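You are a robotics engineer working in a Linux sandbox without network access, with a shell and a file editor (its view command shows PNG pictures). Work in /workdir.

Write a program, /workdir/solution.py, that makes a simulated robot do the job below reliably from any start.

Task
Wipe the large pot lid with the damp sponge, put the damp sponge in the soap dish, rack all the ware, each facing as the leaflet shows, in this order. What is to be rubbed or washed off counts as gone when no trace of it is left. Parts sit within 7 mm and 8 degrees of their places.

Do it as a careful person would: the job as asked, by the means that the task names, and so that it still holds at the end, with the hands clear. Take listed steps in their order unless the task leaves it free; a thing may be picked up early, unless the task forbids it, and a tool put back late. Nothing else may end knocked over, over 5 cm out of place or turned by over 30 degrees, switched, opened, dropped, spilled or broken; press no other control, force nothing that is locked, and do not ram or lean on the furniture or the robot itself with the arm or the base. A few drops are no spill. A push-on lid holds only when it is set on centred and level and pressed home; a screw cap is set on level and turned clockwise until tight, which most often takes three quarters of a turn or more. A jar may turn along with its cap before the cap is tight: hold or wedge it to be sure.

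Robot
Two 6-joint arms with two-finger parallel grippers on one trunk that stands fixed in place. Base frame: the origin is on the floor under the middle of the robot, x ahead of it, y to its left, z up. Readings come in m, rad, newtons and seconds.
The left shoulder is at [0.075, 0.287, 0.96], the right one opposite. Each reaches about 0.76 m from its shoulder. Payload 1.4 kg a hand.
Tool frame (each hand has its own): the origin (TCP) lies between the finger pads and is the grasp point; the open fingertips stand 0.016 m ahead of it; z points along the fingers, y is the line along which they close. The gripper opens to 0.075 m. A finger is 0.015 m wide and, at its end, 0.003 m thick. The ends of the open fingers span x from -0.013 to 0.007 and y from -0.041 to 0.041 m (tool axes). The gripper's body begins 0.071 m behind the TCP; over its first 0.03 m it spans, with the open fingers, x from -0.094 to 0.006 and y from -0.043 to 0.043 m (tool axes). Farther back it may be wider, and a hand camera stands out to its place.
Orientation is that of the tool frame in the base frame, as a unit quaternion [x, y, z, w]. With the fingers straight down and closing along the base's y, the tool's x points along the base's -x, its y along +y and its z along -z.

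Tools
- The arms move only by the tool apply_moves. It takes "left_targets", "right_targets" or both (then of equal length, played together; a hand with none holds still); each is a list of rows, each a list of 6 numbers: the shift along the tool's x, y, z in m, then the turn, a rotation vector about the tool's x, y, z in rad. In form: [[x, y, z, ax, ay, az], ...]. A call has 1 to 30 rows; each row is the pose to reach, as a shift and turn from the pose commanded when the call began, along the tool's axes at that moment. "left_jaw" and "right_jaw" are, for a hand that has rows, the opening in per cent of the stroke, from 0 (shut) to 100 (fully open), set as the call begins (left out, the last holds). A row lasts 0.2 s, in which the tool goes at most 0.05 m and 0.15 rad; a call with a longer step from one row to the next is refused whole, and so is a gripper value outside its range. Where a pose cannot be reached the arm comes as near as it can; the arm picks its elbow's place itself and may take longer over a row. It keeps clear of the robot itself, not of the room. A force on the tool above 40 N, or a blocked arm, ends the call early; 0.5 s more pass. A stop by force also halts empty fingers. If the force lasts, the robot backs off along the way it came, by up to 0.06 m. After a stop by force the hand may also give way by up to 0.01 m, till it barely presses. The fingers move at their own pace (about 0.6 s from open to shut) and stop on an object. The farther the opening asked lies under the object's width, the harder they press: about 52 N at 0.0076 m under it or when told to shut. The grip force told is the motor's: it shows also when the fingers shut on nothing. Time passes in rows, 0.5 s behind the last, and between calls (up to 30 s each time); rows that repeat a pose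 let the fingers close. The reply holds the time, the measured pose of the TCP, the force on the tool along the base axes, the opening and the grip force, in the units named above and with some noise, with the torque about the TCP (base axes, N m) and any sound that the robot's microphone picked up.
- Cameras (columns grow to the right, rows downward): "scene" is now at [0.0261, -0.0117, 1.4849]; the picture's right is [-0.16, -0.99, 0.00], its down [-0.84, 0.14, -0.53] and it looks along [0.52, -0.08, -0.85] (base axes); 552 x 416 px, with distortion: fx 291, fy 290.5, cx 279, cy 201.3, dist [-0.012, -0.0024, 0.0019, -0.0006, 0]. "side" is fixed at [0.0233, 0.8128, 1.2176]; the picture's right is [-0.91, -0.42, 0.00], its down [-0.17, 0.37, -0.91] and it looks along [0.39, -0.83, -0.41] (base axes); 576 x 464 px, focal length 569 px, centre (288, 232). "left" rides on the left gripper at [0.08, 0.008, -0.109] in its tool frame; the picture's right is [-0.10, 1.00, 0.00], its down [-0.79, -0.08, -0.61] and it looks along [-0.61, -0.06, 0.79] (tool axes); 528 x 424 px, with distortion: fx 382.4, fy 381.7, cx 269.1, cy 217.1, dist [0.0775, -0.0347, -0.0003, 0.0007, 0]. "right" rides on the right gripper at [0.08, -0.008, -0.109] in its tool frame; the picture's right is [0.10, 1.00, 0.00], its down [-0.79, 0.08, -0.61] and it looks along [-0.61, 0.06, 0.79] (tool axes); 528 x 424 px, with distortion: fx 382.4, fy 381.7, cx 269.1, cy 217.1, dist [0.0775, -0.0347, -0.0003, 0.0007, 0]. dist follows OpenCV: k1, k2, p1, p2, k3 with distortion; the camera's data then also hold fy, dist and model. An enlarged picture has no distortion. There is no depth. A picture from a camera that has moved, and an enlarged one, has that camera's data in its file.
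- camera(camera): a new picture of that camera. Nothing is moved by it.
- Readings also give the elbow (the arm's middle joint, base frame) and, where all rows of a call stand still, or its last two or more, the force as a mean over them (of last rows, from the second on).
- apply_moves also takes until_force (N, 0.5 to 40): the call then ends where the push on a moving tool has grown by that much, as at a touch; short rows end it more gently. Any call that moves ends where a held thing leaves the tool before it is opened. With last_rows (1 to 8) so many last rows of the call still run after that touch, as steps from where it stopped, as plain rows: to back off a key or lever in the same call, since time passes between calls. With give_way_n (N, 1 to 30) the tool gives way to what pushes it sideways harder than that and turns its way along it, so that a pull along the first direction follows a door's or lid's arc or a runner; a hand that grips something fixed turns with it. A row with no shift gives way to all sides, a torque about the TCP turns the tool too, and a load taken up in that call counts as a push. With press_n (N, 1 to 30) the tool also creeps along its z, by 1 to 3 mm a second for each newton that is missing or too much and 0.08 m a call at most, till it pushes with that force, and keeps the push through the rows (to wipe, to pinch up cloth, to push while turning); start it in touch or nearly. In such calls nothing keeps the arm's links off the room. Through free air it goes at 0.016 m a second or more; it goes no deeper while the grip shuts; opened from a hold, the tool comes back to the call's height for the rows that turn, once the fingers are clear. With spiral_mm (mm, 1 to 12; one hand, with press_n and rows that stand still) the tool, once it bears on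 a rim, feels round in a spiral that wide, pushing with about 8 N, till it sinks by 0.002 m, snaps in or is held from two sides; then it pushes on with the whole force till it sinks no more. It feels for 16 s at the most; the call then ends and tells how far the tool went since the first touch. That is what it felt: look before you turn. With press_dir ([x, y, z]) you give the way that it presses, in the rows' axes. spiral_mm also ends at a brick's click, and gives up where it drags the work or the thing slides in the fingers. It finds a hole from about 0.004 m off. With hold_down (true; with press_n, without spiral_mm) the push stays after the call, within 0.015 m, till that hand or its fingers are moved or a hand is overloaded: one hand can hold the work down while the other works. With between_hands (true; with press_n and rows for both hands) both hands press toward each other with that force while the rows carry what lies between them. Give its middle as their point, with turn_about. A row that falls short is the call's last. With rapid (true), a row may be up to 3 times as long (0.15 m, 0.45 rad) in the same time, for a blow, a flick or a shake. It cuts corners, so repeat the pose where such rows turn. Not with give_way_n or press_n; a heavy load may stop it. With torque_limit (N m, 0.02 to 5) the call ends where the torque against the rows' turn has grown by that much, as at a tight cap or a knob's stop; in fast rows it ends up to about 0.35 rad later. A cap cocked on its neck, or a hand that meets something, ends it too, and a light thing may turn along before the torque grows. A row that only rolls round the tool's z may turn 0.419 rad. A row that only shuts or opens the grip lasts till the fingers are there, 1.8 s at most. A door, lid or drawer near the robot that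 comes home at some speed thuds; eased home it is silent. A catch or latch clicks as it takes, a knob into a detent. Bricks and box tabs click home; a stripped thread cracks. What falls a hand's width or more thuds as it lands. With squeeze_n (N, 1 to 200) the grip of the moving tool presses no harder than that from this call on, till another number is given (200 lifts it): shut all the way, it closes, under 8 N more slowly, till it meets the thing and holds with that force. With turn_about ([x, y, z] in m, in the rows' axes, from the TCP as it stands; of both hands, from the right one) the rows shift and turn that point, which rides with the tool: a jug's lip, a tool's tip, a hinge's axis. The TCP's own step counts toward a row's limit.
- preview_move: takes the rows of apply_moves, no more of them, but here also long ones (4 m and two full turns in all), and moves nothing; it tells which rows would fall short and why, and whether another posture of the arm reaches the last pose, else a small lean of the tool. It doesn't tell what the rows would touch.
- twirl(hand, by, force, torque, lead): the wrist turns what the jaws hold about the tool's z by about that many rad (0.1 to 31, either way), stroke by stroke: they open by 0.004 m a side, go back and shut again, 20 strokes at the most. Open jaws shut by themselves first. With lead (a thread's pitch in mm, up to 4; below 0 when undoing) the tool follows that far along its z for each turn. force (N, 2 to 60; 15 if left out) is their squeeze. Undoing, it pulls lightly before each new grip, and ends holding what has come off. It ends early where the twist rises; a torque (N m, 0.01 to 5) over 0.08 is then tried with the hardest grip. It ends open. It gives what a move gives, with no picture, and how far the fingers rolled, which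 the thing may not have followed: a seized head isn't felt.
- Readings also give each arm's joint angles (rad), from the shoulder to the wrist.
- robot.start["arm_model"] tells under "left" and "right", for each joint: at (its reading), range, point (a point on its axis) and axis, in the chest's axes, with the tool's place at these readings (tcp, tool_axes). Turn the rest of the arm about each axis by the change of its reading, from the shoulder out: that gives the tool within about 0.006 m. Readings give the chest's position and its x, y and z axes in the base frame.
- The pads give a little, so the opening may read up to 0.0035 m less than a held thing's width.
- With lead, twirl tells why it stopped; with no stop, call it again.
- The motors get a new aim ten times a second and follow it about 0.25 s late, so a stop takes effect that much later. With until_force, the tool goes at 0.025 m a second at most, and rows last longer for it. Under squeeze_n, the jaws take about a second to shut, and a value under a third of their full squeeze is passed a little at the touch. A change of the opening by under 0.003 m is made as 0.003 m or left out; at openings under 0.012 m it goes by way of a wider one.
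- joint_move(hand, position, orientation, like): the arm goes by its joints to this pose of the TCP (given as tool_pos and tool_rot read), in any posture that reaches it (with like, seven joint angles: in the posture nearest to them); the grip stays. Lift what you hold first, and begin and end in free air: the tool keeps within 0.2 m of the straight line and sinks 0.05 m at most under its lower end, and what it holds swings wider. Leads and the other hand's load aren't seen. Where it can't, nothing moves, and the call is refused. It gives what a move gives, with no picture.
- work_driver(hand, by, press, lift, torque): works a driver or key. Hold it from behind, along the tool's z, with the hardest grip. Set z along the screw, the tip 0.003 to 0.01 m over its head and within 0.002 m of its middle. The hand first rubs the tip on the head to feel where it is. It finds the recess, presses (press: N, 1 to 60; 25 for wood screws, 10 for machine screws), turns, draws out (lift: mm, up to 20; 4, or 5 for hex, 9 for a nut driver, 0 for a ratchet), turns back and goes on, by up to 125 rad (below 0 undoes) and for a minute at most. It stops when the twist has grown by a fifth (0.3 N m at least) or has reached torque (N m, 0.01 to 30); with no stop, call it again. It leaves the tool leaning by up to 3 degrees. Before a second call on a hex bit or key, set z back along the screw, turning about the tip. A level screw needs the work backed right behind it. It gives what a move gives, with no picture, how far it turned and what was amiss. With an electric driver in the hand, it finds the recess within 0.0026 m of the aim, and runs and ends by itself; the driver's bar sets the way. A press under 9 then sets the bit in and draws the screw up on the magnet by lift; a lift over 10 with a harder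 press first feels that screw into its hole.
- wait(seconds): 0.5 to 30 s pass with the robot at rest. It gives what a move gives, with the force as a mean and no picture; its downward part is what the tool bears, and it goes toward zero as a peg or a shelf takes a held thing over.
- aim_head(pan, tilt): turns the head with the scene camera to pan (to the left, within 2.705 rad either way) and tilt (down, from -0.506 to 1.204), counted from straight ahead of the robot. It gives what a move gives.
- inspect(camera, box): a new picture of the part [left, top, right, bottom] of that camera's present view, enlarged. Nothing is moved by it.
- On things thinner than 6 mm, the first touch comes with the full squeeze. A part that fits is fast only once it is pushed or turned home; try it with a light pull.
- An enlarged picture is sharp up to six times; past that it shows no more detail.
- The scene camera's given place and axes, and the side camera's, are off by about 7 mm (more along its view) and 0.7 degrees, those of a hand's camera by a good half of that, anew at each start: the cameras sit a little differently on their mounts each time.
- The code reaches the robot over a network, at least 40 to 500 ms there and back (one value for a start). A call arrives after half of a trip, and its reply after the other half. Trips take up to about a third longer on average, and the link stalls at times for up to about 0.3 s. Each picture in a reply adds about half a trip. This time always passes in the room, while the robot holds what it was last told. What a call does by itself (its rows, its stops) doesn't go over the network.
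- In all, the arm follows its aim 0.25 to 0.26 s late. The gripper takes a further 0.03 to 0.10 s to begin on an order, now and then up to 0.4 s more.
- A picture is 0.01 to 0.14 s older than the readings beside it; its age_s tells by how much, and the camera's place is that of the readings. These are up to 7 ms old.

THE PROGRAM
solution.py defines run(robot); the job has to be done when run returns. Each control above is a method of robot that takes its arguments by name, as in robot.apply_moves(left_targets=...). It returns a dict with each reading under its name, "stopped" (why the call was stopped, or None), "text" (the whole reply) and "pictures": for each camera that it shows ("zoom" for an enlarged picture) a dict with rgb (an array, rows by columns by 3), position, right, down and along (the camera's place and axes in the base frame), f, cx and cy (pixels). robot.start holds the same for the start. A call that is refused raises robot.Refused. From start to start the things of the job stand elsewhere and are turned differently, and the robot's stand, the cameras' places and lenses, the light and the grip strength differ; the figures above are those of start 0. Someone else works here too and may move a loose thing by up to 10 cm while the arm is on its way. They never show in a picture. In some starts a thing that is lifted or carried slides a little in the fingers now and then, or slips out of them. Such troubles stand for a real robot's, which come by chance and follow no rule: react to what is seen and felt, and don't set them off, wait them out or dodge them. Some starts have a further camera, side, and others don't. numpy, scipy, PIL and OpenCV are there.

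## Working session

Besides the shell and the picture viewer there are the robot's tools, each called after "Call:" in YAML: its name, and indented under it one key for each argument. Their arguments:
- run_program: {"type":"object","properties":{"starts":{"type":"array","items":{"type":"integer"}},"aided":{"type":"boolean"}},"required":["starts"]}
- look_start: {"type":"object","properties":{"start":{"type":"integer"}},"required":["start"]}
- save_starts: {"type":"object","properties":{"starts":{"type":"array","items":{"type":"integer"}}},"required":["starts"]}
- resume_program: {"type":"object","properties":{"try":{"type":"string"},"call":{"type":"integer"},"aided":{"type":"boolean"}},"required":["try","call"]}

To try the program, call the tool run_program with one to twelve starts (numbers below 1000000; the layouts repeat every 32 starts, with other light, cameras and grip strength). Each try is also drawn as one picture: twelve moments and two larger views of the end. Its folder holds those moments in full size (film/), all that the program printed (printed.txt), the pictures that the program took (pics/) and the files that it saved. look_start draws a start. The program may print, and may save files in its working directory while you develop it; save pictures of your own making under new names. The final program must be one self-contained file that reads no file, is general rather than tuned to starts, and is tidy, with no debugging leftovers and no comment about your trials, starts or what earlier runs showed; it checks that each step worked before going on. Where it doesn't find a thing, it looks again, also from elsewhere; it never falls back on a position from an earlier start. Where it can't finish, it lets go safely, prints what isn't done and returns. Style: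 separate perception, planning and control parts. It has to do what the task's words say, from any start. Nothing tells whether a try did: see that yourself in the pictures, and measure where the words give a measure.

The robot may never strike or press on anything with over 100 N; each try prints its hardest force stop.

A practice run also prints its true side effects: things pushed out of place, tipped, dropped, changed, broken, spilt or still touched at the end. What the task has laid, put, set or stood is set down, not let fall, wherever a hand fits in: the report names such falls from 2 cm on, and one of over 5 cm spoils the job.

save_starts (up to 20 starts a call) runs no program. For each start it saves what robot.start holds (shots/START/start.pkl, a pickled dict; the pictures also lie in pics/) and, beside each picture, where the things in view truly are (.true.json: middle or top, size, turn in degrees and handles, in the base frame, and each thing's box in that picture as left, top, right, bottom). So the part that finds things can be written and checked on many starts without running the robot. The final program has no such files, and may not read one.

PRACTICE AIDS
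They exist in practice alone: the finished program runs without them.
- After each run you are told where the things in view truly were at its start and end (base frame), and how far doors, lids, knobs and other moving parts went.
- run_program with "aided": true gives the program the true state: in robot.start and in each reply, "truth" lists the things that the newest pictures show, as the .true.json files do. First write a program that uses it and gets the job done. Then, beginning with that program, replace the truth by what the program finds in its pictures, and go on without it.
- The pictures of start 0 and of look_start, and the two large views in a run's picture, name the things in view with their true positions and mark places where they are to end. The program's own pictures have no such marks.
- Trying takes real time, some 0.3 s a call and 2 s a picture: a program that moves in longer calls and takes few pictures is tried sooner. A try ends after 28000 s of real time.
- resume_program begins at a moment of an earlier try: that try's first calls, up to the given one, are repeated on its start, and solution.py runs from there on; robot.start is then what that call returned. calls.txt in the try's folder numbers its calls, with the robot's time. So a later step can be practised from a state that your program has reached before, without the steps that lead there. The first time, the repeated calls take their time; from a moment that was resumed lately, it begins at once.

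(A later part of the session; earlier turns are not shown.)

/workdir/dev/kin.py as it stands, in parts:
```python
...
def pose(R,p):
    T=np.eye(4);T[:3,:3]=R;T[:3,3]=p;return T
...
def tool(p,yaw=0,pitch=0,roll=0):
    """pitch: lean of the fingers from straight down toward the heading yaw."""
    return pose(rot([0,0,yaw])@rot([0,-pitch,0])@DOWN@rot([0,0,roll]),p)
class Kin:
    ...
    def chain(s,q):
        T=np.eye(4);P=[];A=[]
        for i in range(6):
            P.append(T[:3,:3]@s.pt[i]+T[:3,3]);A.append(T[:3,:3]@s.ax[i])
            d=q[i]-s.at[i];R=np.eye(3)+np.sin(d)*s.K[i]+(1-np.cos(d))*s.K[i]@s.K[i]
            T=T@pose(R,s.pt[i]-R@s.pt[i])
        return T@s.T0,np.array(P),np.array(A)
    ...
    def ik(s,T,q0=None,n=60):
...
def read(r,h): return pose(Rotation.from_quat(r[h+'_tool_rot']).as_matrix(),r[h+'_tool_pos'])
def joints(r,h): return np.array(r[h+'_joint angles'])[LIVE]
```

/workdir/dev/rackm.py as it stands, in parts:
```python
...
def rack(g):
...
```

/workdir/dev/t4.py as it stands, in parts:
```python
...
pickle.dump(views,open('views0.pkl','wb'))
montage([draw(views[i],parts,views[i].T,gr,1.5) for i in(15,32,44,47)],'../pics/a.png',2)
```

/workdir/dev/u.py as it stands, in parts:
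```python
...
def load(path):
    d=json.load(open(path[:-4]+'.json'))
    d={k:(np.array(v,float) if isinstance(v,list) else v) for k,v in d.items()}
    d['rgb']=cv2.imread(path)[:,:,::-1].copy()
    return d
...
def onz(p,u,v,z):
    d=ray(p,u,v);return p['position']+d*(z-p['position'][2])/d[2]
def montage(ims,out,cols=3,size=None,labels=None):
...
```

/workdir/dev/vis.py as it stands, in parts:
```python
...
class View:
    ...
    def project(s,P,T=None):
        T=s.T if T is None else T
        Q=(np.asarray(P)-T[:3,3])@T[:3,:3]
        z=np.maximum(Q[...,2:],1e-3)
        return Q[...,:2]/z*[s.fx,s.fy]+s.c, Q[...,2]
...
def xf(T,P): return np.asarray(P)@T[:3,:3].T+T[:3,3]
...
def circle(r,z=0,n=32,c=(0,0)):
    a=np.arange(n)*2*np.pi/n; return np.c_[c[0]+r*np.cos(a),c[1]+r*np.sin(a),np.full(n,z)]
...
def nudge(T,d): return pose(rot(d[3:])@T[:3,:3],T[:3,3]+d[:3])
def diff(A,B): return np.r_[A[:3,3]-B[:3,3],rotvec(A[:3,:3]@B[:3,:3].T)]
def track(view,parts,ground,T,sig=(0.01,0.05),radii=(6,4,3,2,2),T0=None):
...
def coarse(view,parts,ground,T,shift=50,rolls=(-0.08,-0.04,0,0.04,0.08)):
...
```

```bash
cd /workdir/dev; cat > t6.py <<'EOF'
from u import *; from rackm import *
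import pickle
from scipy.optimize import least_squares
g,views=pickle.load(open('views1.pkl','rb'))
st,log=pickle.load(open('../runs/006_start0/log.pkl','rb'))
K={h:Kin(st,h) for h in('left','right')}
R0=pose(rot([0,0,0.012]),[0.614,-0.130,0.746])
def grav(k,q):
    F,P,A=k.chain(q)
    c=[(P[1]+P[2])/2,(P[2]+P[3])/2,(P[3]+P[4])/2,P[5],P[5]+F[:3,2]*0.05];m=[1.4,1.0,0.45,0.35,0.5]
    first=[1,2,3,4,5]
    return np.array([sum(np.cross(c[j]-P[i],[0,0,-9.81*m[j]])@A[i] for j in range(5) if first[j]>=i) for i in range(6)])
D=[]
for v,(h,Tc,r,pic) in zip(views,log):
    q=joints(r,h);T=read(r,h);q,_=K[h].ik(T,q);qc,_=K[h].ik(Tc,q)
    D.append(dict(h=h,q=q,lag=qc-q,tau=grav(K[h],q),C=inv(T)@v.told,obs=v.T,told=v.told))
for h in K: print(h,'mount spread',np.std([diff(d['C'],[e for e in D if e['h']==h][0]['C']) for d in D if d['h']==h],0)*1000)
def fit(terms,show=False):
    names=['off','cam','base','comp','lag','gain','sgn','sin','cos']
    def res(x,raw=False):
        Rk=nudge(R0,x[:6]*[1,1,1,0,0,1]);out=[];pr=[x[3:5]]
        for hi,h in enumerate(K):
            p=dict(zip(names,x[7+hi*54:61+hi*54].reshape(9,6)))
            for n in names:
                pr.append(p[n]*(0.003 if n in terms else 100))
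            C=[d for d in D if d['h']==h][0]['C']
            for d in D:
                if d['h']!=h: continue
                q=d['q']+p['off']+p['comp']*d['tau']+p['lag']*np.tanh(d['lag']/0.002)+p['gain']*(d['q']-[0,0.6,1.3,0.8,1.57,0])+p['sgn']*np.tanh(d['tau']/0.02)+p['sin']*np.sin(2*d['q'])+p['cos']*np.cos(2*d['q'])
                Cm=pose(np.eye(3),[0,0,0])
                T=nudge(np.eye(4),p['base'])@K[h].fk(q)@C@nudge(np.eye(4),p['cam'])
                O=d['obs'].copy();O[:3,3]*=1+x[6]
                out.append(diff(Rk@O,T)*[1,1,1,.15,.15,.15])
        if raw: return np.array(out)
        return np.r_[np.ravel(out),np.concatenate(pr)]
    s=least_squares(res,np.zeros(7+108),max_nfev=8)
    r=res(s.x,True);print(terms,'rms mm',np.sqrt((r**2).mean(0))*1000,'rack',s.x[:7]*1000)
    if show:
        for hi in(0,1):
            for n,p in zip(names,s.x[7+hi*54:61+hi*54].reshape(9,6)):
                if n in terms: print('  ',hi,n,p*1000)
    return r
fit(['off','cam'],1)
fit(['off','cam','comp'],1)
fit(['off','cam','comp','lag'],1)
fit(['off','cam','comp','base'])
fit(['off','cam','comp','gain'])
fit(['off','cam','comp','sgn'])
fit(['off','cam','comp','lag','gain','sgn','base'],1)
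EOF
python3 t6.py
```

```text
left mount spread [0.2016 0.2642 0.1504 1.0108 1.1195 0.6994]
right mount spread [0.1524 0.2108 0.1464 0.7964 0.778  0.7607]
['off', 'cam'] rms mm [0.6664 0.9331 1.2809 0.4116 0.448  0.6702] rack [ 11.6346 -17.3099  -2.1972  -0.      -0.     -36.1451   2.8545]
   0 off [ 14.9512   0.5074   2.5765 -36.6681  17.2388 -14.2681]
   0 cam [-0.8962 -1.6133  1.2847  0.9721 -5.5356 13.8761]
   1 off [ -9.4218   1.8359   4.0254 -14.512   11.2096   4.6976]
   1 cam [ 0.7326  1.2287 -5.3363 -0.659  -2.8554  3.619 ]
['off', 'cam', 'comp'] rms mm [0.6433 0.8898 1.2051 0.4126 0.4634 0.6543] rack [ 11.2134 -18.2772  -1.4888  -0.      -0.     -37.5849   2.6119]
   0 off [ 16.3948   3.5898  -1.9071 -38.8928  16.9272 -14.3055]
   0 cam [-0.8797 -1.6457  1.4285  1.4104 -5.4785 13.9674]
   0 comp [ 0.     -0.2731  0.0895  7.3782  6.9938  0.0343]
   1 off [-10.6492  -7.9628  39.6983 -16.6324  11.6864   4.8607]
   1 cam [ 0.736   0.7821 -5.0889 -0.8052 -2.1942  4.352 ]
   1 comp [ 0.      0.7452 -7.4121 12.0059  3.0583  0.3313]
['off', 'cam', 'comp', 'lag'] rms mm [0.6601 0.9173 0.9851 0.3975 0.4191 0.5938] rack [ 10.7783 -18.6062  -0.7241   0.       0.     -38.1017   2.3079]
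   0 off [ 17.286    1.5856 -39.7038 -39.2341  17.2627 -13.9758]
   0 cam [-0.9138 -1.4347  1.3687  1.3242 -5.4072 13.6281]
   0 comp [ 0.     -0.0913  7.2724 10.1732  4.388   0.052 ]
   0 lag [ 0.2131 -0.5507  1.8362 -0.8625 -0.8028 -0.6934]
   1 off [-10.7721 -16.7715  48.8741 -15.3216  11.7867   5.1775]
   1 cam [ 0.5916  0.5092 -5.0901  0.1285 -2.1928  4.7859]
   1 comp [ 0.      1.4501 -9.4187 14.4949 -0.8327  0.2672]
   1 lag [-0.4049 -2.5018  0.4536  0.8871 -0.7506 -1.4891]
['off', 'cam', 'comp', 'base'] rms mm [0.5592 0.7939 0.3897 0.2912 0.3392 0.3488] rack [ -8.6852  -5.423    0.7363   0.       0.     -18.0512   3.5726]
['off', 'cam', 'comp', 'gain'] rms mm [0.6622 0.8362 1.1385 0.3762 0.4237 0.6146] rack [ 11.3274 -18.4631  -2.2507  -0.       0.     -37.6487   7.4257]
['off', 'cam', 'comp', 'sgn'] rms mm [0.6399 0.8861 1.2024 0.4178 0.4585 0.6556] rack [ 11.2319 -18.2671  -1.5305  -0.      -0.     -37.5781   2.6698]
['off', 'cam', 'comp', 'lag', 'gain', 'sgn', 'base'] rms mm [0.5638 0.774  0.3349 0.25   0.2623 0.3093] rack [ -6.7967 -11.488    1.7035   0.      -0.     -24.6361   5.4629]
   0 off [ -0.725   -5.1736   4.9144 -16.067    2.6259 -11.2913]
   0 cam [-0.9688 -1.9138  1.2787  0.6124 -3.8768 11.4257]
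   0 base [ -3.2731   4.315   -0.1252   5.2015 -19.3905   1.9604]
   0 comp [  0.       1.8233  -1.2245   2.2386 -16.0453   0.0277]
   0 lag [-0.6106 -0.6355 -0.3868  0.0077 -1.2145 -0.5927]
   0 gain [  5.5153  -8.826   -1.6395  -4.9155 -12.9497  -0.2531]
   0 sgn [ -0.      -5.1736   4.9144 -16.067    0.2215   1.1755]
   1 off [-0.5911  0.9945  0.7057 -8.1205  2.0972  5.4739]
   1 cam [ 0.7378  0.3684 -5.1723  1.0154 -2.5185  4.8783]
   1 base [  3.2731  -4.315    0.1252  -3.8042 -19.6493   0.1374]
   1 comp [ -0.       1.003    0.4258   3.0934 -27.948    0.087 ]
   1 lag [-0.2265 -0.8203  0.3807  0.1303 -1.2065 -0.4934]
   1 gain [  2.3873   1.3512   1.7244  -2.3647 -17.5201   0.4585]
   1 sgn [ 0.      0.9945  0.7057 -0.4679  2.0066  4.5307]
```

```bash
cd /workdir/dev; sed -i 's/Rk=nudge(R0,x\[:6\]\*\[1,1,1,0,0,1\]);out=\[\];pr=\[x\[3:5\]\]/Rk=nudge(R0,x[:6]);out=[];pr=[]/; /^fit(/d' t6.py; cat >> t6.py <<'EOF'
for v in views[44:]: print(diff(v.told@inv(v.T),R0)*1000)
fit(['off','cam'],1)
fit(['off','cam','comp'],1)
fit(['off','cam','lag'])
fit(['off','cam','base'],1)
fit(['off','cam','gain'])
fit(['off','cam','sgn'])
r=fit(['off','cam','sin','cos'])
r=fit(['off','cam','comp','sgn'],1)
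print(np.round(r*1000,1)[:, :])
EOF
python3 t6.py
```

```text
left mount spread [0.2016 0.2642 0.1504 1.0108 1.1195 0.6994]
right mount spread [0.1524 0.2108 0.1464 0.7964 0.778  0.7607]
[ -7.5392   1.2881   3.9679   5.3851  15.3127 -27.7474]
[ -5.6442   1.0601   1.9241   9.0691  11.3856 -27.1652]
[  7.9189  -6.4008  -2.4954   1.7162  -0.5892 -23.7135]
[  8.1082  -6.7292  -2.6191   1.4569  -1.1647 -23.7379]
['off', 'cam'] rms mm [0.578  0.8549 0.6052 0.4872 0.4678 0.4809] rack [  6.9634 -16.5422 -14.0536   1.7066  21.1674 -35.2914   3.5277]
   0 off [ 12.0616  18.0943   1.5017 -34.8562   7.738  -12.2583]
   0 cam [-0.932  -1.3643  0.97    1.3339 -5.0432 11.7482]
   1 off [-11.0333  18.948    5.7328 -16.8429   2.9168   4.8255]
   1 cam [ 0.6688  0.9324 -5.1069  2.835  -2.3645  4.1956]
['off', 'cam', 'comp'] rms mm [0.5683 0.7723 0.4233 0.3313 0.3641 0.3533] rack [  4.9379 -17.2701 -16.8981   1.3797  27.1166 -36.538    4.0531]
   0 off [ 12.3688  18.2178  -4.7249 -36.6398   3.2796 -11.7387]
   0 cam [-0.9038 -1.7628  1.4208  0.9389 -4.28   11.6635]
   0 comp [ 0.      0.2277  1.1597  7.2068 31.5853  0.0212]
   1 off [-11.9102  14.7739  -0.314  -16.6564   2.9398   5.2443]
   1 cam [ 0.6939  0.4319 -4.7302  1.5098 -2.4341  4.6549]
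   1 comp [-0.      0.6305  1.6456  6.2737 29.5633  0.1005]
['off', 'cam', 'lag'] rms mm [0.5812 0.843  0.5335 0.4551 0.4084 0.3942] rack [  6.7221 -16.6682 -15.1617   1.4353  22.7315 -35.1472   3.6448]
['off', 'cam', 'base'] rms mm [0.5447 0.8674 0.4826 0.3063 0.3779 0.4725] rack [  7.3648 -19.4042  -4.5838   1.8144  10.5811 -35.7641   2.528 ]
   0 off [  6.2377   4.9691   1.0105 -34.3077   3.7686 -11.5947]
   0 cam [-0.9751 -1.2719  1.0343  0.3141 -4.3546 11.4484]
   0 base [-1.7093  8.6053  0.142  11.403  -1.4431 -5.1897]
   1 off [ -5.7041   4.9902   5.4952 -12.1456  -0.4089   5.6498]
   1 cam [ 0.8149  1.1133 -5.4262  0.7662 -2.6794  4.9559]
   1 base [ 1.7093 -8.6053 -0.142  -6.384  -0.8785 -5.6926]
['off', 'cam', 'gain'] rms mm [0.572  0.761  0.4407 0.3146 0.3676 0.3526] rack [  4.9648 -16.971  -16.3676   1.2377  26.4882 -35.9585   5.0384]
['off', 'cam', 'sgn'] rms mm [0.5884 0.8149 0.4416 0.3835 0.404  0.364 ] rack [  5.931  -16.5854 -17.3808   2.0157  25.7489 -35.46     4.2769]
['off', 'cam', 'sin', 'cos'] rms mm [0.4934 0.6937 0.4111 0.3406 0.3116 0.3493] rack [  5.4926 -16.4076 -15.9087   2.0709  24.9917 -35.4781   6.0665]
['off', 'cam', 'comp', 'sgn'] rms mm [0.5694 0.7781 0.4075 0.3308 0.3512 0.3493] rack [  4.9385 -17.2366 -16.9323   1.4135  27.1453 -36.5254   4.1359]
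   0 off [ 12.3154   8.942   -1.957  -18.271    3.7157 -11.756 ]
   0 cam [-0.8894 -1.766   1.4237  0.7026 -4.1549 11.7936]
   0 comp [-0.      0.2645  1.0018  7.2802 19.4443  0.0136]
   0 sgn [ -0.       8.942   -1.957  -18.271    1.9375   0.739 ]
   1 off [-11.8921   7.3837  -0.1137 -12.2529   2.6847   5.2617]
   1 cam [ 0.7038  0.4365 -4.7283  1.2562 -2.4101  4.6995]
   1 comp [-0.      0.6448  1.6206  6.2699 23.4255  0.0866]
   1 sgn [ 0.      7.3837 -0.1137 -4.332   1.5118  4.5122]
[[-0.2 -1.4  0.1 -0.1  0.5 -0.6]
 [ 1.4  1.6  0.6 -0.1  0.2 -0.1]
 [ 1.1  1.2 -0.2 -0.2  0.6  0.2]
 [-0.5  0.2  0.5 -0.1 -0.2 -0.5]
 [-0.8 -0.3  0.1 -0.2  0.1 -0.3]
 [-0.1  0.4 -0.3  0.2  0.   0.1]
 [-0.5 -0.9  0.4 -0.  -0.3  0.1]
 [-0.7 -0.6 -0.3  0.1 -0.1 -0.1]
 [-0.6  0.2 -0.2  0.1 -0.6  0.6]
 [ 0.2 -0.1 -0.9  0.7 -0.6  0.2]
 [-0.2 -0.7  0.1 -0.1  0.5  0. ]
 [-0.5 -0.3  0.5 -0.3  0.2 -0.6]
 [ 0.9  1.1 -0.1 -0.2  0.3 -0. ]
 [ 0.9  1.1 -0.2 -0.   0.   0.1]
 [ 0.7  0.2 -0.3 -0.  -0.2  0. ]
 [-0.4 -0.1 -0.4  0.2  0.5 -0.6]
 [ 0.2  0.1  0.1  0.1 -0.3  0.2]
 [-0.8 -0.6  0.1 -0.1  0.7 -0.3]
 [-0.4 -0.5 -0.1  0.2  0.5 -0.4]
 [ 0.2 -0.2 -0.4 -0.2 -0.2 -0.1]
 [ 0.1  0.2  0.4  0.2 -0.  -0.2]
 [ 0.  -0.5  0.5  0.   0.  -0. ]
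 [ 0.1  1.   0.1 -0.7  0.1  0.2]
 [ 0.3  1.2  0.1 -0.5  0.2  0.3]
 [-0.6 -0.6 -0.2  0.3  0.2  0.6]
 [ 0.5 -0.5 -1.4 -0.3  0.2 -0.3]
 [-0.4 -1.1  0.3  0.7 -0.1 -0.1]
 [ 0.  -0.9 -0.3 -0.  -0.6 -0.6]
 [-0.5  0.6 -0.4  0.3 -0.  -0. ]
 [-1.2  0.5  0.2 -0.5 -0.2 -0.3]
 [-0.6  0.1 -0.1 -0.3 -0.2 -0.5]
 [ 0.2 -1.3 -0.1  0.4  0.1 -0.2]
 [ 0.4  1.4  0.8  0.5  0.4  0.5]
 [ 0.4 -0.7  0.4 -0.4  0.5 -0. ]
 [ 0.9  0.5 -0.5  0.7  0.5  0.5]
 [-0.3 -0.8  0.2  0.1  0.  -0. ]
 [-0.7  0.5  0.3 -0.1 -0.4 -0.1]
 [ 0.  -0.9  0.6 -0.1 -0.  -0.1]
 [ 0.   0.5  0.3  0.1  0.2  0.3]
 [-0.3  1.3  0.1 -0.1 -0.4  0.4]
 [ 0.  -0.1 -0.1  0.6  0.1  0.9]
 [ 0.3 -0.4  0.2  0.7  0.6  0.3]
 [ 0.9 -1.  -0.3  0.4 -0.6 -0.5]
 [ 0.3  0.3 -0.3 -0.  -0.1  0.2]]
```

```bash
cd /workdir/dev; cat > t7.py <<'EOF'
from u import *; from rackm import *
import pickle
from scipy.optimize import least_squares
g,views=pickle.load(open('views1.pkl','rb'))
parts,gr=rack(g)
def joint(vs):
    T=vs[0].T
    for it in range(3):
        H=0;B=0
        for v in vs:
            Ti,_,_,Hi=track(v,parts,gr,T,(1,1),(3,2));H=H+Hi;B=B+Hi@diff(Ti,T)
        T=nudge(T,np.linalg.solve(H,B))
    return T
Ts,Td=joint(views[44:46]),joint(views[46:48])
R0=pose(rot([0,0,-0.014]),[0.614,-0.130,0.746])
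print(diff(views[44].told@inv(Ts),R0)*1000,diff(views[46].told@inv(Td),R0)*1000)
V={}
for i in range(3,19):
    V[i]=View(load(f'../runs/005_start0/pics/{i:03d}_zoom.png'));V[i].T=Ts if i<12 else Td
pickle.dump(V,open('zooms.pkl','wb'))
def pts(i,L): return V[i],np.array([(u%(552 if i<12 else 576),v%(417 if i<12 else 464)) for u,v in L],float)
def circ(name,obs,z=None,refine=2.5):
    def res(x):
        return np.concatenate([np.linalg.norm(v.onz(uv,x[3] if z is None else z)[:,:2]-x[:2],axis=1)-x[2] for v,uv in obs])
    P=obs[0][0].onz(obs[0][1],0.02 if z is None else z);x=least_squares(res,[*P.mean(0)[:2],0.04,0.02]).x
    if z is not None: x[3]=z
    for it in range(3 if refine else 0):
        new=[]
        for v,_ in obs:
            C=circle(x[2],x[3],120,x[:2]);uv=v.project(C)[0];t=np.roll(uv,-1,0)-np.roll(uv,1,0);N=np.c_[t[:,1],-t[:,0]];N/=np.linalg.norm(N,axis=1)[:,None]
            s=np.arange(-refine-1,refine+1.1,0.5);p=(uv[:,None]+s[None,:,None]*N[:,None]).astype(np.float32)
            pr=cv2.remap(cv2.GaussianBlur(v.rgb.astype(np.float32),(0,0),0.8),p[...,0],p[...,1],cv2.INTER_LINEAR)
            gr_=np.linalg.norm(pr[:,2:]-pr[:,:-2],axis=2);k=gr_.argmax(1);ok=(gr_.max(1)>6)&(k>0)&(k<gr_.shape[1]-1)
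            new.append((v,(uv+s[1:-1][k][:,None]*N)[ok]))
        obs=new;x=least_squares(res,x,loss='cauchy',f_scale=0.0002).x
    print(name,np.round(x*1000,1),np.round(np.median(np.abs(res(x)))*1000,2));return x
circ('large lid',[pts(7,[(609,640),(862,421),(1038,572),(786,801),(700,490),(950,735)]),pts(15,[(36,718),(541,690),(320,568),(270,847)])])
circ('large dome base',[pts(7,[(628,640),(862,437),(1018,572),(786,781)]),pts(15,[(60,718),(519,690),(270,830)])])
circ('small lid',[pts(8,[(1274,735),(1478,569),(1628,680),(1340,618),(1560,795)]),pts(16,[(622,752),(1103,695),(920,609),(800,840)])])
circ('knob top L',[pts(7,[(761,566),(844,555),(805,528),(800,593)]),pts(15,[(241,603),(331,601),(286,581),(286,623)])],refine=0)
circ('knob top S',[pts(8,[(1391,648),(1470,642),(1432,617),(1428,672)]),pts(16,[(802,614),(907,609),(855,589),(853,636)])],refine=0)
circ('knob low L',[pts(7,[(768,591),(845,572),(803,604)]),pts(15,[(243,633),(331,632),(288,653)])],refine=0)
circ('knob foot L',[pts(7,[(781,604),(849,580),(812,615)]),pts(15,[(248,662),(330,659),(289,680)])],refine=0)
circ('knob foot S',[pts(8,[(1409,682),(1478,675),(1443,706)]),pts(16,[(814,680),(909,674),(860,699)])],refine=0)
x=circ('plate',[pts(6,[(77,668),(325,492),(455,602),(270,795),(420,525)]),pts(14,[(1177,295),(1693,192),(1520,96),(1350,394)])])
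circ('plate inner',[pts(6,[(320,511),(435,605),(270,768),(405,537)]),pts(14,[(1213,278),(1660,200),(1500,117),(1360,375)])])
circ('plate bottom',[pts(6,[(320,549),(418,635),(270,762),(390,573)]),pts(14,[(1264,305),(1628,240),(1500,168),(1360,199)])])
circ('teal top',[pts(11,[(1377,975),(1563,1026),(1440,934),(1505,1077)]),pts(18,[(383,969),(485,972),(434,958),(434,984)])])
circ('teal foot',[pts(11,[(1257,1125),(1345,1208),(1290,1188),(1400,1188)])],z=0,refine=0)
circ('tumbler top',[pts(10,[(601,1112),(684,1116),(640,1078),(645,1150)]),pts(18,[(260,1182),(368,1182),(314,1163),(314,1203)])],refine=0)
circ('tumbler foot',[pts(10,[(575,1170),(625,1215),(590,1200),(668,1193)]),pts(18,[(250,1355),(368,1348),(310,1371)])],refine=0)
circ('bowl top',[pts(10,[(959,1063),(1056,1075),(1000,1033),(1012,1105)]),pts(18,[(369,1118),(477,1121),(422,1137)])],refine=0)
circ('bowl foot',[pts(10,[(938,1085),(998,1138),(960,1125),(1043,1120)]),pts(18,[(367,1174),(478,1178),(424,1195)])],refine=0)
for n,a,b in[('dish',(480,969),(1494,561)),('dish',(511,1119),(1681,596)),('dish',(269,1149),(1573,712)),('dishbot',(269,1160),(1571,745))]:
    o=[pts(9,[a]),pts(17,[b])];x=least_squares(lambda X:np.concatenate([v.project(X)[0]-uv[0] for v,uv in o]),[-0.2,0.1,0]).x;print(n,x*1000)
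for z in(0.026,0.03):
  print(V[9].onz([(26,980-834),(194,951-834),(209,1043-834),(36,1070-834)],z)*1000)
  print(V[17].onz([(1200-1152,742-464),(1296-1152,646-464),(1425-1152,670-464),(1330-1152,772-464)],z)*1000)
EOF
python3 t7.py
```

```text
[-5.9062  1.0753  2.0305  7.4813 12.7832 -1.1585] [ 8.4876 -7.4626 -2.9192  1.9833 -1.0746  2.7007]
large lid [-188.6  338.3   85.    -2.1] 0.19
large dome base [-188.8  338.3   77.    -2. ] 0.21
small lid [ 12.7 324.3  70.1  -2.1] 0.25
knob top L [-188.8  336.7   14.7   33.3] 0.83
knob top S [ 12.6 323.5  15.   33.3] 0.5
knob low L [-189.   338.2   15.    23.6] 0.37
knob foot L [-189.1  338.5   13.8   12.5] 0.16
knob foot S [ 12.4 324.4  13.7  11.6] 0.15
plate [-81.7 506.5  70.3  10.5] 0.21
plate inner [-81.3 506.3  60.8   8.8] 0.24
plate bottom [-81.2 506.   50.2  -3. ] 0.2
teal top [-221.2 -459.    29.1   84.6] 0.15
teal foot [-224.2 -454.1   25.4    0. ] 0.27
tumbler top [-271.  -100.9   24.9   79. ] 1.03
tumbler foot [-269.3 -105.1   30.    -4.2] 0.43
bowl top [-248.2 -358.    29.    28.5] 1.33
bowl foot [-250.1 -359.9   32.4   -4.2] 1.46
dish [-210.8485  -40.6853    9.8653]
dish [-294.8879  -38.1802   11.2579]
dish [-293.2069   79.5407   10.9709]
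dishbot [-293.009    79.6518   -2.958 ]
[[-193.2414  187.6474   26.    ]
 [-188.5924  103.1726   26.    ]
 [-240.7601  101.6489   26.    ]
 [-243.2604  185.5897   26.    ]]
[[-192.9484  187.6719   26.    ]
 [-188.2106  101.6578   26.    ]
 [-241.0035   99.2805   26.    ]
 [-244.2857  187.8481   26.    ]]
[[-195.5185  187.2266   30.    ]
 [-190.8961  103.2327   30.    ]
 [-242.7667  101.7177   30.    ]
 [-245.2528  185.1806   30.    ]]
[[-196.6726  194.4392   30.    ]
 [-191.9772  109.1943   30.    ]
 [-244.298   106.8383   30.    ]
 [-247.5508  194.6138   30.    ]]
```

```bash
cd /workdir; cat > dev/mkposes2.py <<'EOF'
from u import *; from kin import *
import pickle
st=pickle.load(open('../shots/0/start.pkl','rb'))
rng=np.random.default_rng(1)
K=Kin(st,'left');L=[]
while len(L)<26:
    p=np.array([rng.uniform(0.42,0.56),rng.uniform(0.1,0.36),rng.uniform(0.95,1.2)])
    T=tool(p,rng.uniform(-1.8,1.0),rng.uniform(0,2.2),rng.uniform(-2,2))
    cam=(T@[0.08,0,-0.109,1])[:3]
    if cam[2]<0.93: continue
    q,e=K.ik(T,[0,0.6,1.3,0.8,1.57,0])
    if e>1e-4 or np.min(np.minimum(q-K.lim[:,0],K.lim[:,1]-q))<0.08 or q[2]<0.4 or K.chain(q)[1][3,2]<1.0: continue
    L.append((T,q))
o=[L.pop(0)]
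while L:
    i=np.argmin([np.abs(q-o[-1][1]).max() for T,q in L]);o.append(L.pop(i))
pickle.dump(o,open('poses2.pkl','wb'))
EOF
cd dev; python3 mkposes2.py; cd ..; cat > solution.py <<'EOF'
import sys; sys.path.insert(0,'/workdir/dev')
import numpy as np, pickle
from vis import *
def jm(robot,h,T,q=None):
    kw={} if q is None else dict(like=[float(x) for x in np.insert(q,2,0)])
    return robot.joint_move(hand=h,position=T[:3,3].tolist(),orientation=Rotation.from_matrix(T[:3,:3]).as_quat().tolist(),**kw)
def run(robot):
    P=pickle.load(open('/workdir/dev/poses2.pkl','rb'))
    log=[];h='left'
    jm(robot,'right',tool([0.15,-0.6,0.99],-1.2))
    for i,(T,q) in enumerate(P):
        try: r=jm(robot,h,T,q)
        except robot.Refused as e: print('refused',e); continue
        r=robot.wait(seconds=0.7);pics={}
        for c in('scene','side'):
            v=View(robot.start['pictures'][c]);uv,z=v.project(xf(read(r,h),[-0.01,0,-0.09]))
            hw=0.2*v.fx/z;b=[max(0,uv[0]-hw),max(0,uv[1]-hw*.76),min(v.w,uv[0]+hw),min(v.h,uv[1]+hw*.76)]
            if b[2]-b[0]>60 and b[3]-b[1]>60: pics[c]=robot.inspect(camera=c,box=[int(x) for x in b])['pictures']['zoom']
        log.append((h,T,dict(r),pics))
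    pickle.dump((robot.start,log),open('log.pkl','wb'))
    jm(robot,'left',tool([0.3,0.25,0.95],0));jm(robot,'right',tool([0.3,-0.45,0.95],0))
    for j in(100,66,33,0):
        r=robot.apply_moves(left_targets=[[0]*6]*5,right_targets=[[0]*6]*5,left_jaw=j,right_jaw=j)
        print(r['left_opening'],r['right_opening'],r['left_grip_force'])
        robot.camera(camera='left');robot.camera(camera='right')
EOF
```

```text
(no output)
```

Call:
run_program:
  starts: [0]

```text
start 0: the program ran to its end; ended at 89 s after 116 calls; force stops 0; side effects: none; picture: runs/007_start0/film.png
truly, at the start (base frame, m): 
truly, at the end (base frame, m): 
refused it found no way there; nothing moved
0.0751 0.0751 0.0
0.05 0.05 0.2
0.025 0.025 0.0
0.0 0.0 40.1
```

```bash
cd /workdir/dev; sed -i '/^fit(/d; /^r=fit/d; /^print(np.round(r/d; /^for v in views\[44/d; s/    return r$/    return s.x/' t6.py; cat > t8.py <<'EOF'
exec(open('t6.py').read())
x=fit(['off','cam','comp'])
Rk=nudge(R0,x[:6]);off,cam,comp=x[7:13],x[13:19],x[25:31]
Z=pickle.load(open('zooms.pkl','rb'));CT={'scene':Rk@Z[3].T,'side':Rk@Z[12].T}
for c in CT: CT[c][:3,3]=Rk[:3,3]+(CT[c][:3,3]-Rk[:3,3])*(1+x[6])
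_,L=pickle.load(open('../runs/007_start0/log.pkl','rb'))
VS=[]
for h,Tc,r,pics in L:
    q=joints(r,h);T=K[h].fk(q+off+comp*grav(K[h],q))
    for c,p in pics.items():
        v=View(p);v.T=inv(T)@CT[c];v.cam=c;VS.append(v)
C={h:[d for d in D if d['h']==h][0]['C']@nudge(np.eye(4),x[13+54*i:19+54*i]) for i,h in enumerate(K)}
pickle.dump((VS,C),open('gviews.pkl','wb'))
ax=[np.arange(-0.13,0.13,0.002),np.arange(-0.1,0.101,0.002),np.arange(-0.26,0.03,0.002)]
P=np.stack(np.meshgrid(*ax,indexing='ij'),-1).reshape(-1,3).astype(np.float32);cnt=np.zeros(len(P),np.uint8)
for v in VS:
    bright=(cv2.GaussianBlur(v.rgb.max(2),(0,0),1)>105)
    uv=np.round(v.project(P)[0]).astype(int);ok=(uv[:,0]>=0)&(uv[:,0]<v.w)&(uv[:,1]>=0)&(uv[:,1]<v.h)
    cnt[ok]+=bright[uv[ok,1],uv[ok,0]]
occ=(cnt<=1).reshape([len(a) for a in ax]);np.save('occ.npy',occ)
ims=[]
for k,(a,b) in enumerate([(1,2),(0,2),(0,1)]):
    o=occ if k<2 else occ[:,:,65:]
    m=o.sum(k).astype(float);im=np.where(m>0,200-np.minimum(m*3,150),255).astype(np.uint8).T
    im=cv2.cvtColor(cv2.resize(im,None,fx=5,fy=5,interpolation=cv2.INTER_NEAREST),cv2.COLOR_GRAY2BGR)
    for t in range(-260,130,20):
        u=int((t/1000-ax[a][0])/0.002*5+2);w=int((t/1000-ax[b][0])/0.002*5+2)
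        cv2.line(im,(u,0),(u,2000),(255,150,150),1);cv2.putText(im,str(t),(u+1,12),0,0.4,(0,0,255))
        cv2.line(im,(0,w),(2000,w),(255,150,150),1);cv2.putText(im,str(t),(0,w-2),0,0.4,(0,0,255))
    ims.append(cv2.copyMakeBorder(im,0,730-im.shape[0],0,10,cv2.BORDER_CONSTANT))
cv2.imwrite('../pics/a.png',np.hstack(ims))
def axes(v):
    im=v.rgb[:,:,::-1].copy();im=(255*(im/255.)**0.6).astype(np.uint8)
    for p in([0,0.0375,0.016],[0,-0.0375,0.016],[0,0,0],[0.08,0.008,-0.109]): cv2.circle(im,tuple(np.round(v.project(p)[0]).astype(int).tolist()),2,(0,0,255),-1)
    return im
sel=[max(VS,key=lambda v:(v.T[:3,3]/np.linalg.norm(v.T[:3,3]))@d) for d in([1,0,0],[-1,0,0],[0,1,0],[0,-1,0],[0.5,0.5,0.7],[0,0,1])]
montage([axes(v) for v in sel],'../pics/b.png',3,(552,417))
EOF
python3 t8.py
```

```text
left mount spread [0.2016 0.2642 0.1504 1.0108 1.1195 0.6994]
right mount spread [0.1524 0.2108 0.1464 0.7964 0.778  0.7607]
['off', 'cam', 'comp'] rms mm [0.5683 0.7723 0.4233 0.3313 0.3641 0.3533] rack [  4.9379 -17.2701 -16.8981   1.3797  27.1166 -36.538    4.0531]
```

View /workdir/pics/a.png

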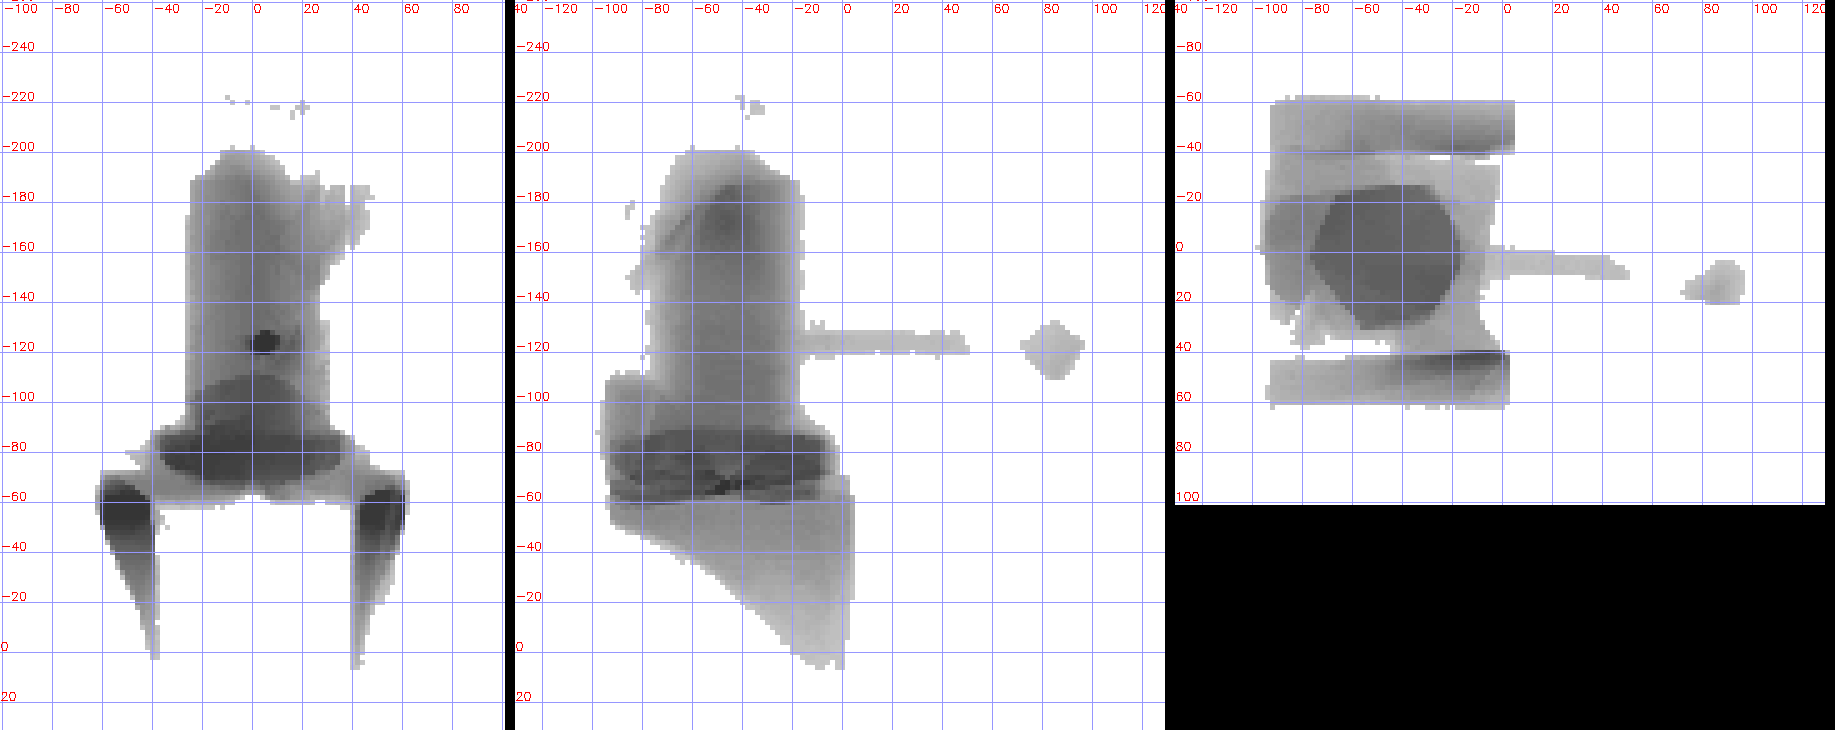

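View /workdir/pics/b.png

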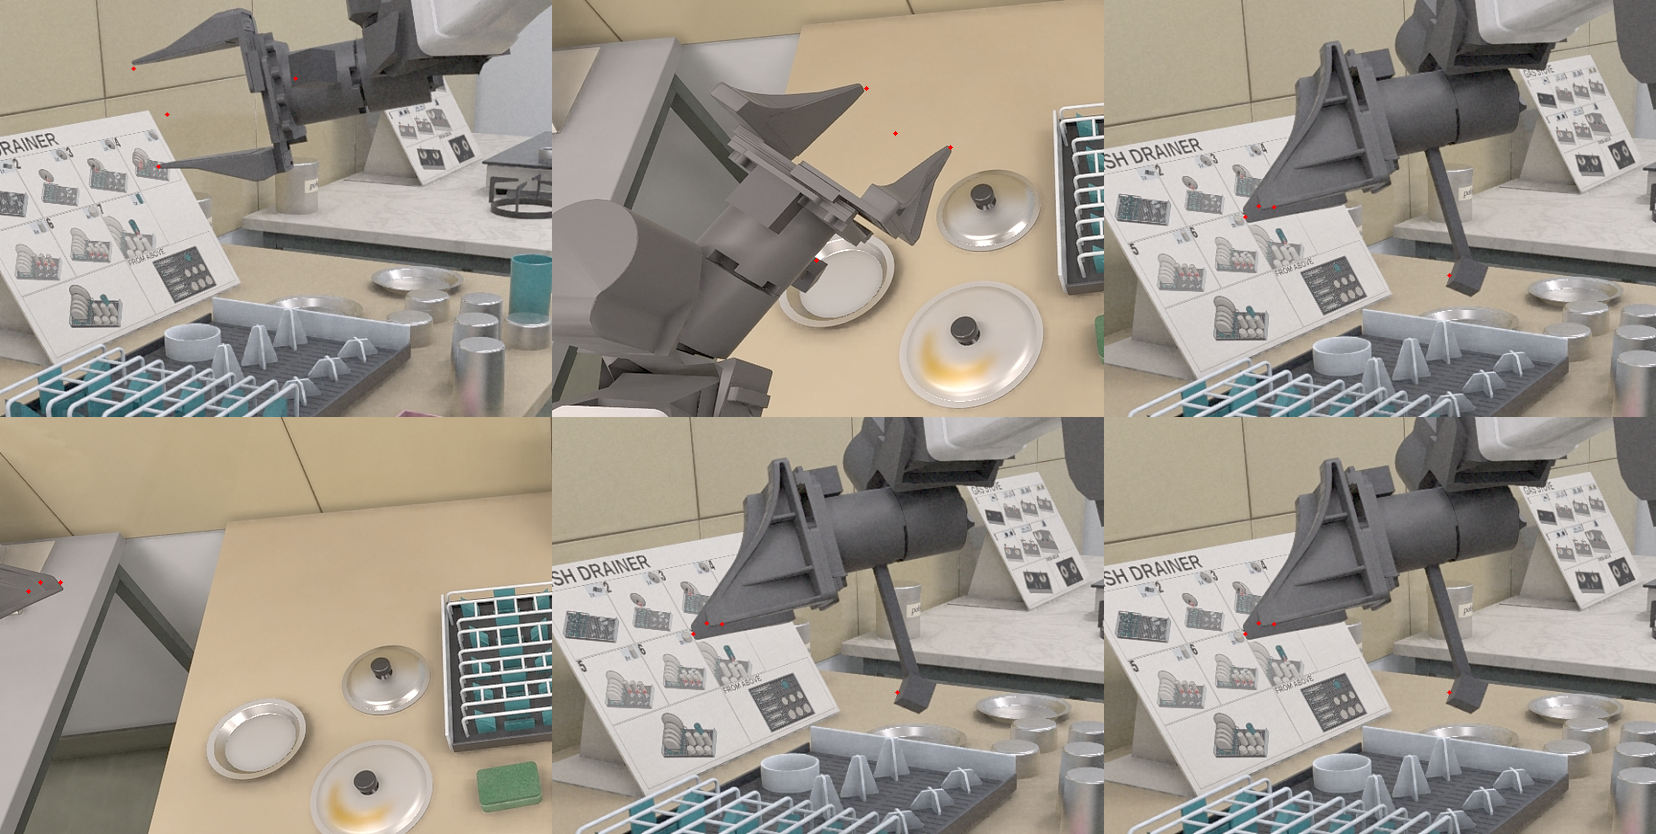

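```bash
cd /workdir/dev; cat > t9.py <<'EOF'
from u import *; from rackm import *
import pickle,time
g,_=pickle.load(open('views1.pkl','rb'));parts,gr=rack(g)
def find(v):
    px=0.004;xs=np.arange(0.2,1.0,px);ys=np.arange(-0.75,0.55,px)
    P=np.stack(np.meshgrid(xs,ys,[0.775],indexing='ij'),-1)[:,:,0];uv=v.project(P)[0].astype(np.float32)
    m=cv2.remap(cv2.GaussianBlur(v.rgb[...,0],(0,0),1.5),uv[...,0],uv[...,1],cv2.INTER_LINEAR).astype(np.float32)
    s=np.arange(-65,66)*px;X,Y=np.meshgrid(s,s,indexing='ij');C=[]
    for yaw in np.radians(np.arange(0,360,4)):
        x,y=X*np.cos(yaw)+Y*np.sin(yaw),-X*np.sin(yaw)+Y*np.cos(yaw)
        inner=(abs(x)<0.14)&(abs(y)<0.215);band=(abs(x)<0.165)&(abs(y)<0.25)&~inner
        t=np.where(band,1,np.where(y>0.04,0.55,0.1));used=inner|band;t=np.where(used,t-t[used].mean(),0).astype(np.float32)
        sc=cv2.matchTemplate(m,t,cv2.TM_CCORR);i,j=np.unravel_index(sc.argmax(),sc.shape);C.append((sc[i,j],yaw,xs[i+65],ys[j+65]))
    C.sort(reverse=True);res=[]
    for _,yaw,x,y in C[:4]:
        T0=inv(pose(rot([0,0,yaw]),[x,y,0.75]))@v.told
        for T in coarse(v,parts,gr,T0,12,(-0.03,0,0.03))[:2]: res.append(track(v,parts,gr,T,(0.03,0.02),(3,3,2,2,2,2),T0))
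    return max(res,key=lambda r:r[1])
out={}
for s in range(32):
    st=pickle.load(open(f'../shots/{s}/start.pkl','rb'));v=View(st['pictures']['scene']);v.white=cv2.GaussianBlur(v.rgb.min(2).astype(np.float32),(0,0),0.4)
    r=find(v);R=v.told@inv(r[0]);out[s]=R
    print(s,round(r[1],2),r[2],R[:3,3],np.degrees([np.arctan2(R[1,0],R[0,0]),R[0,2],R[1,2]]).round(1))
pickle.dump(out,open('racks.pkl','wb'))
EOF
python3 t9.py
```

```text
0 0.13 452 [0.6949 0.283  0.7226] [12.7  0.6  0.6]
1 0.23 291 [ 0.7033 -0.0922  0.7322] [-88.1   0.4   0.1]
2 0.25 337 [ 0.6834 -0.0983  0.7227] [-87.9   0.3   0.4]
3 0.21 410 [ 0.5927 -0.1269  0.7527] [-178.7    0.1    0.6]
4 0.15 346 [0.7448 0.2485 0.7692] [12.  -0.4 -0.3]
5 0.18 272 [ 0.7223 -0.1489  0.7773] [-88.3  -0.8   0.3]
6 0.21 308 [0.6998 0.0277 0.73  ] [-79.7   0.6  -0.7]
7 0.23 418 [ 0.6382 -0.1115  0.6917] [-85.4   1.5   0.2]
8 0.26 440 [ 0.6285 -0.1493  0.7135] [-96.2   0.7   0.2]
9 0.2 345 [ 0.5995 -0.1739  0.7316] [-84.7   0.7   0.1]
10 0.2 318 [ 0.6406 -0.1961  0.7189] [-80.1   0.8   0.3]
11 0.19 308 [ 0.6641 -0.1098  0.723 ] [-88.5   0.7   0.1]
12 0.24 352 [ 0.7346 -0.1054  0.7163] [-80.5   0.6   0.1]
13 0.19 418 [ 0.5998 -0.1588  0.7527] [-88.7  -0.    0.2]
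14 0.19 304 [ 0.6666 -0.2237  0.7244] [-96.2   0.8   0.5]
15 0.21 348 [ 0.6462 -0.0249  0.7093] [-83.9   1.2  -0.9]
16 0.3 359 [ 0.6996 -0.0719  0.7151] [-96.8   1.    0. ]
17 0.18 388 [ 0.6445 -0.146   0.7136] [-84.7   0.7   0.1]
18 0.34 287 [ 0.7369 -0.1067  0.721 ] [-84.2   0.8   0.4]
19 0.19 385 [ 0.5967 -0.167   0.7065] [-84.2   0.7   0. ]
20 0.27 335 [0.652  0.0161 0.7198] [-83.3   0.7  -0.7]
21 0.32 368 [ 0.7503 -0.077   0.7223] [-92.2   0.7   0.4]
22 0.25 309 [ 0.6259 -0.1442  0.747 ] [-79.7   0.4   0.4]
23 0.29 266 [0.6689 0.0553 0.7131] [-100.     1.     0.5]
24 0.29 302 [ 0.6383 -0.0213  0.7347] [-78.7   0.7  -0.4]
25 0.2 409 [ 0.6669 -0.1631  0.7287] [-92.8   0.3   0.3]
26 0.24 338 [ 0.6358 -0.1824  0.7145] [-92.8   1.4   0.5]
27 0.24 328 [ 0.5819 -0.0438  0.7232] [-87.7   0.5   0.7]
28 0.1 421 [0.7396 0.3238 0.7633] [-3.2 -0.3 -0.2]
29 0.28 301 [ 0.6859 -0.0805  0.7184] [-91.4   1.   -0.7]
30 0.25 324 [ 0.6595 -0.155   0.7146] [-88.4   0.6  -0. ]
31 0.24 331 [ 0.6684 -0.2107  0.724 ] [-92.6   0.8   0.3]
```

```bash
cd /workdir/dev; python3 - <<'EOF'
s=open('t9.py').read()
a=s.index("    m=cv2.remap");b=s.index("    C.sort")
s=s[:a]+'''    m=cv2.remap(v.rgb,uv[...,0],uv[...,1],cv2.INTER_LINEAR).astype(np.float32)
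    r,gg,b=m.transpose(2,0,1);teal=((np.minimum(gg,b)-r)>0.2*gg+4).astype(np.float32)
    dark=(m.max(2)<0.55*np.percentile(r,75)).astype(np.float32)*(1-teal)
    s=np.arange(-65,66)*px;X,Y=np.meshgrid(s,s,indexing='ij');C=[]
    for yaw in np.radians(np.arange(0,360,4)):
        x,y=X*np.cos(yaw)+Y*np.sin(yaw),-X*np.sin(yaw)+Y*np.cos(yaw)
        inner=(abs(x)<0.14)&(abs(y)<0.215);band=(abs(x)<0.16)&(abs(y)<0.24)&~inner
        seats=(abs(x)<0.135)&(abs(y-0.121)<0.07)
        sc=cv2.matchTemplate(dark,((inner&(y<0.04))*1.0-band*1.0+(inner&(y>0.04))*0.2).astype(np.float32),cv2.TM_CCORR)+cv2.matchTemplate(teal,seats.astype(np.float32)*4,cv2.TM_CCORR)
        i,j=np.unravel_index(sc.argmax(),sc.shape);C.append((sc[i,j],yaw,xs[i+65],ys[j+65]))
'''+s[b:]
open('t9.py','w').write(s)
EOF
python3 t9.py
```

```text
0 0.91 520 [ 0.6093 -0.1296  0.7465] [-1.3  0.5  0. ]
1 0.98 375 [0.653  0.0108 0.7692] [ 1.2 -0.2 -1.1]
2 0.99 418 [ 0.6211 -0.0043  0.7373] [1.8 0.8 0.2]
3 1.0 404 [0.6099 0.052  0.7404] [ 2.3  0.2 -0.5]
4 0.99 430 [ 0.5746 -0.1577  0.7369] [-0.5  0.1  0. ]
5 0.96 373 [ 0.627  -0.0531  0.761 ] [-1.8 -0.6  0.7]
6 0.99 381 [0.6594 0.0478 0.751 ] [8.3 0.1 0.3]
7 0.99 510 [ 0.5922 -0.0052  0.7471] [-1.9  0.4 -0. ]
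8 0.99 503 [ 0.5742 -0.0474  0.7366] [-4.9  0.9  0.3]
9 0.99 462 [ 0.5665 -0.0679  0.7623] [-0.3  0.  -0.4]
10 0.96 458 [ 0.6029 -0.0984  0.7403] [0.6 0.2 0.1]
11 0.99 380 [ 0.6348 -0.0111  0.7451] [ 0.1 -0.1 -0.2]
12 1.0 450 [ 0.6855 -0.0056  0.7427] [-0.1  0.3 -0.2]
13 0.94 497 [ 0.5799 -0.0475  0.7456] [ 2.  -0.4  0.3]
14 0.99 395 [ 0.6304 -0.1022  0.7595] [-4.6  0.1  0. ]
15 0.99 445 [0.61   0.0048 0.7536] [ 3.5  0.3 -1.3]
16 0.97 456 [ 0.6913 -0.1136  0.7401] [-1.3  0.4  0.2]
17 0.99 482 [ 0.6217 -0.0447  0.7301] [-1.5  0.3  0. ]
18 0.95 369 [ 0.6592 -0.0154  0.7543] [-172.9   -0.4    0. ]
19 0.93 494 [ 0.5618 -0.0674  0.7318] [-0.3 -0.   0.6]
20 0.99 418 [0.5895 0.0411 0.7449] [3.  0.2 0.4]
21 0.98 424 [0.6981 0.0194 0.7375] [-2.1  0.5  0.2]
22 1.0 397 [ 0.6059 -0.0515  0.7405] [1.7 0.3 0.5]
23 0.99 346 [0.6538 0.0133 0.7377] [-2.4  0.4 -0.8]
24 1.0 383 [ 0.6097 -0.0049  0.7555] [ 1.5  0.3 -0.5]
25 0.99 508 [ 0.6102 -0.0447  0.7483] [ 0.   0.  -0.7]
26 0.99 449 [ 0.6184 -0.0599  0.7448] [-0.7 -0.2 -0.3]
27 0.99 387 [0.5469 0.0576 0.7443] [ 1.1  0.  -0.6]
28 0.97 516 [ 0.5551 -0.1576  0.7362] [-0.5  0.7 -0.6]
29 1.0 364 [ 0.6537 -0.0553  0.7443] [-0.9 -0.2  0.9]
30 1.0 405 [ 0.6321 -0.0513  0.744 ] [-4.8 -0.2  0.3]
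31 0.98 436 [ 0.6423 -0.0916  0.7397] [-2.4  0.2  0.3]
```

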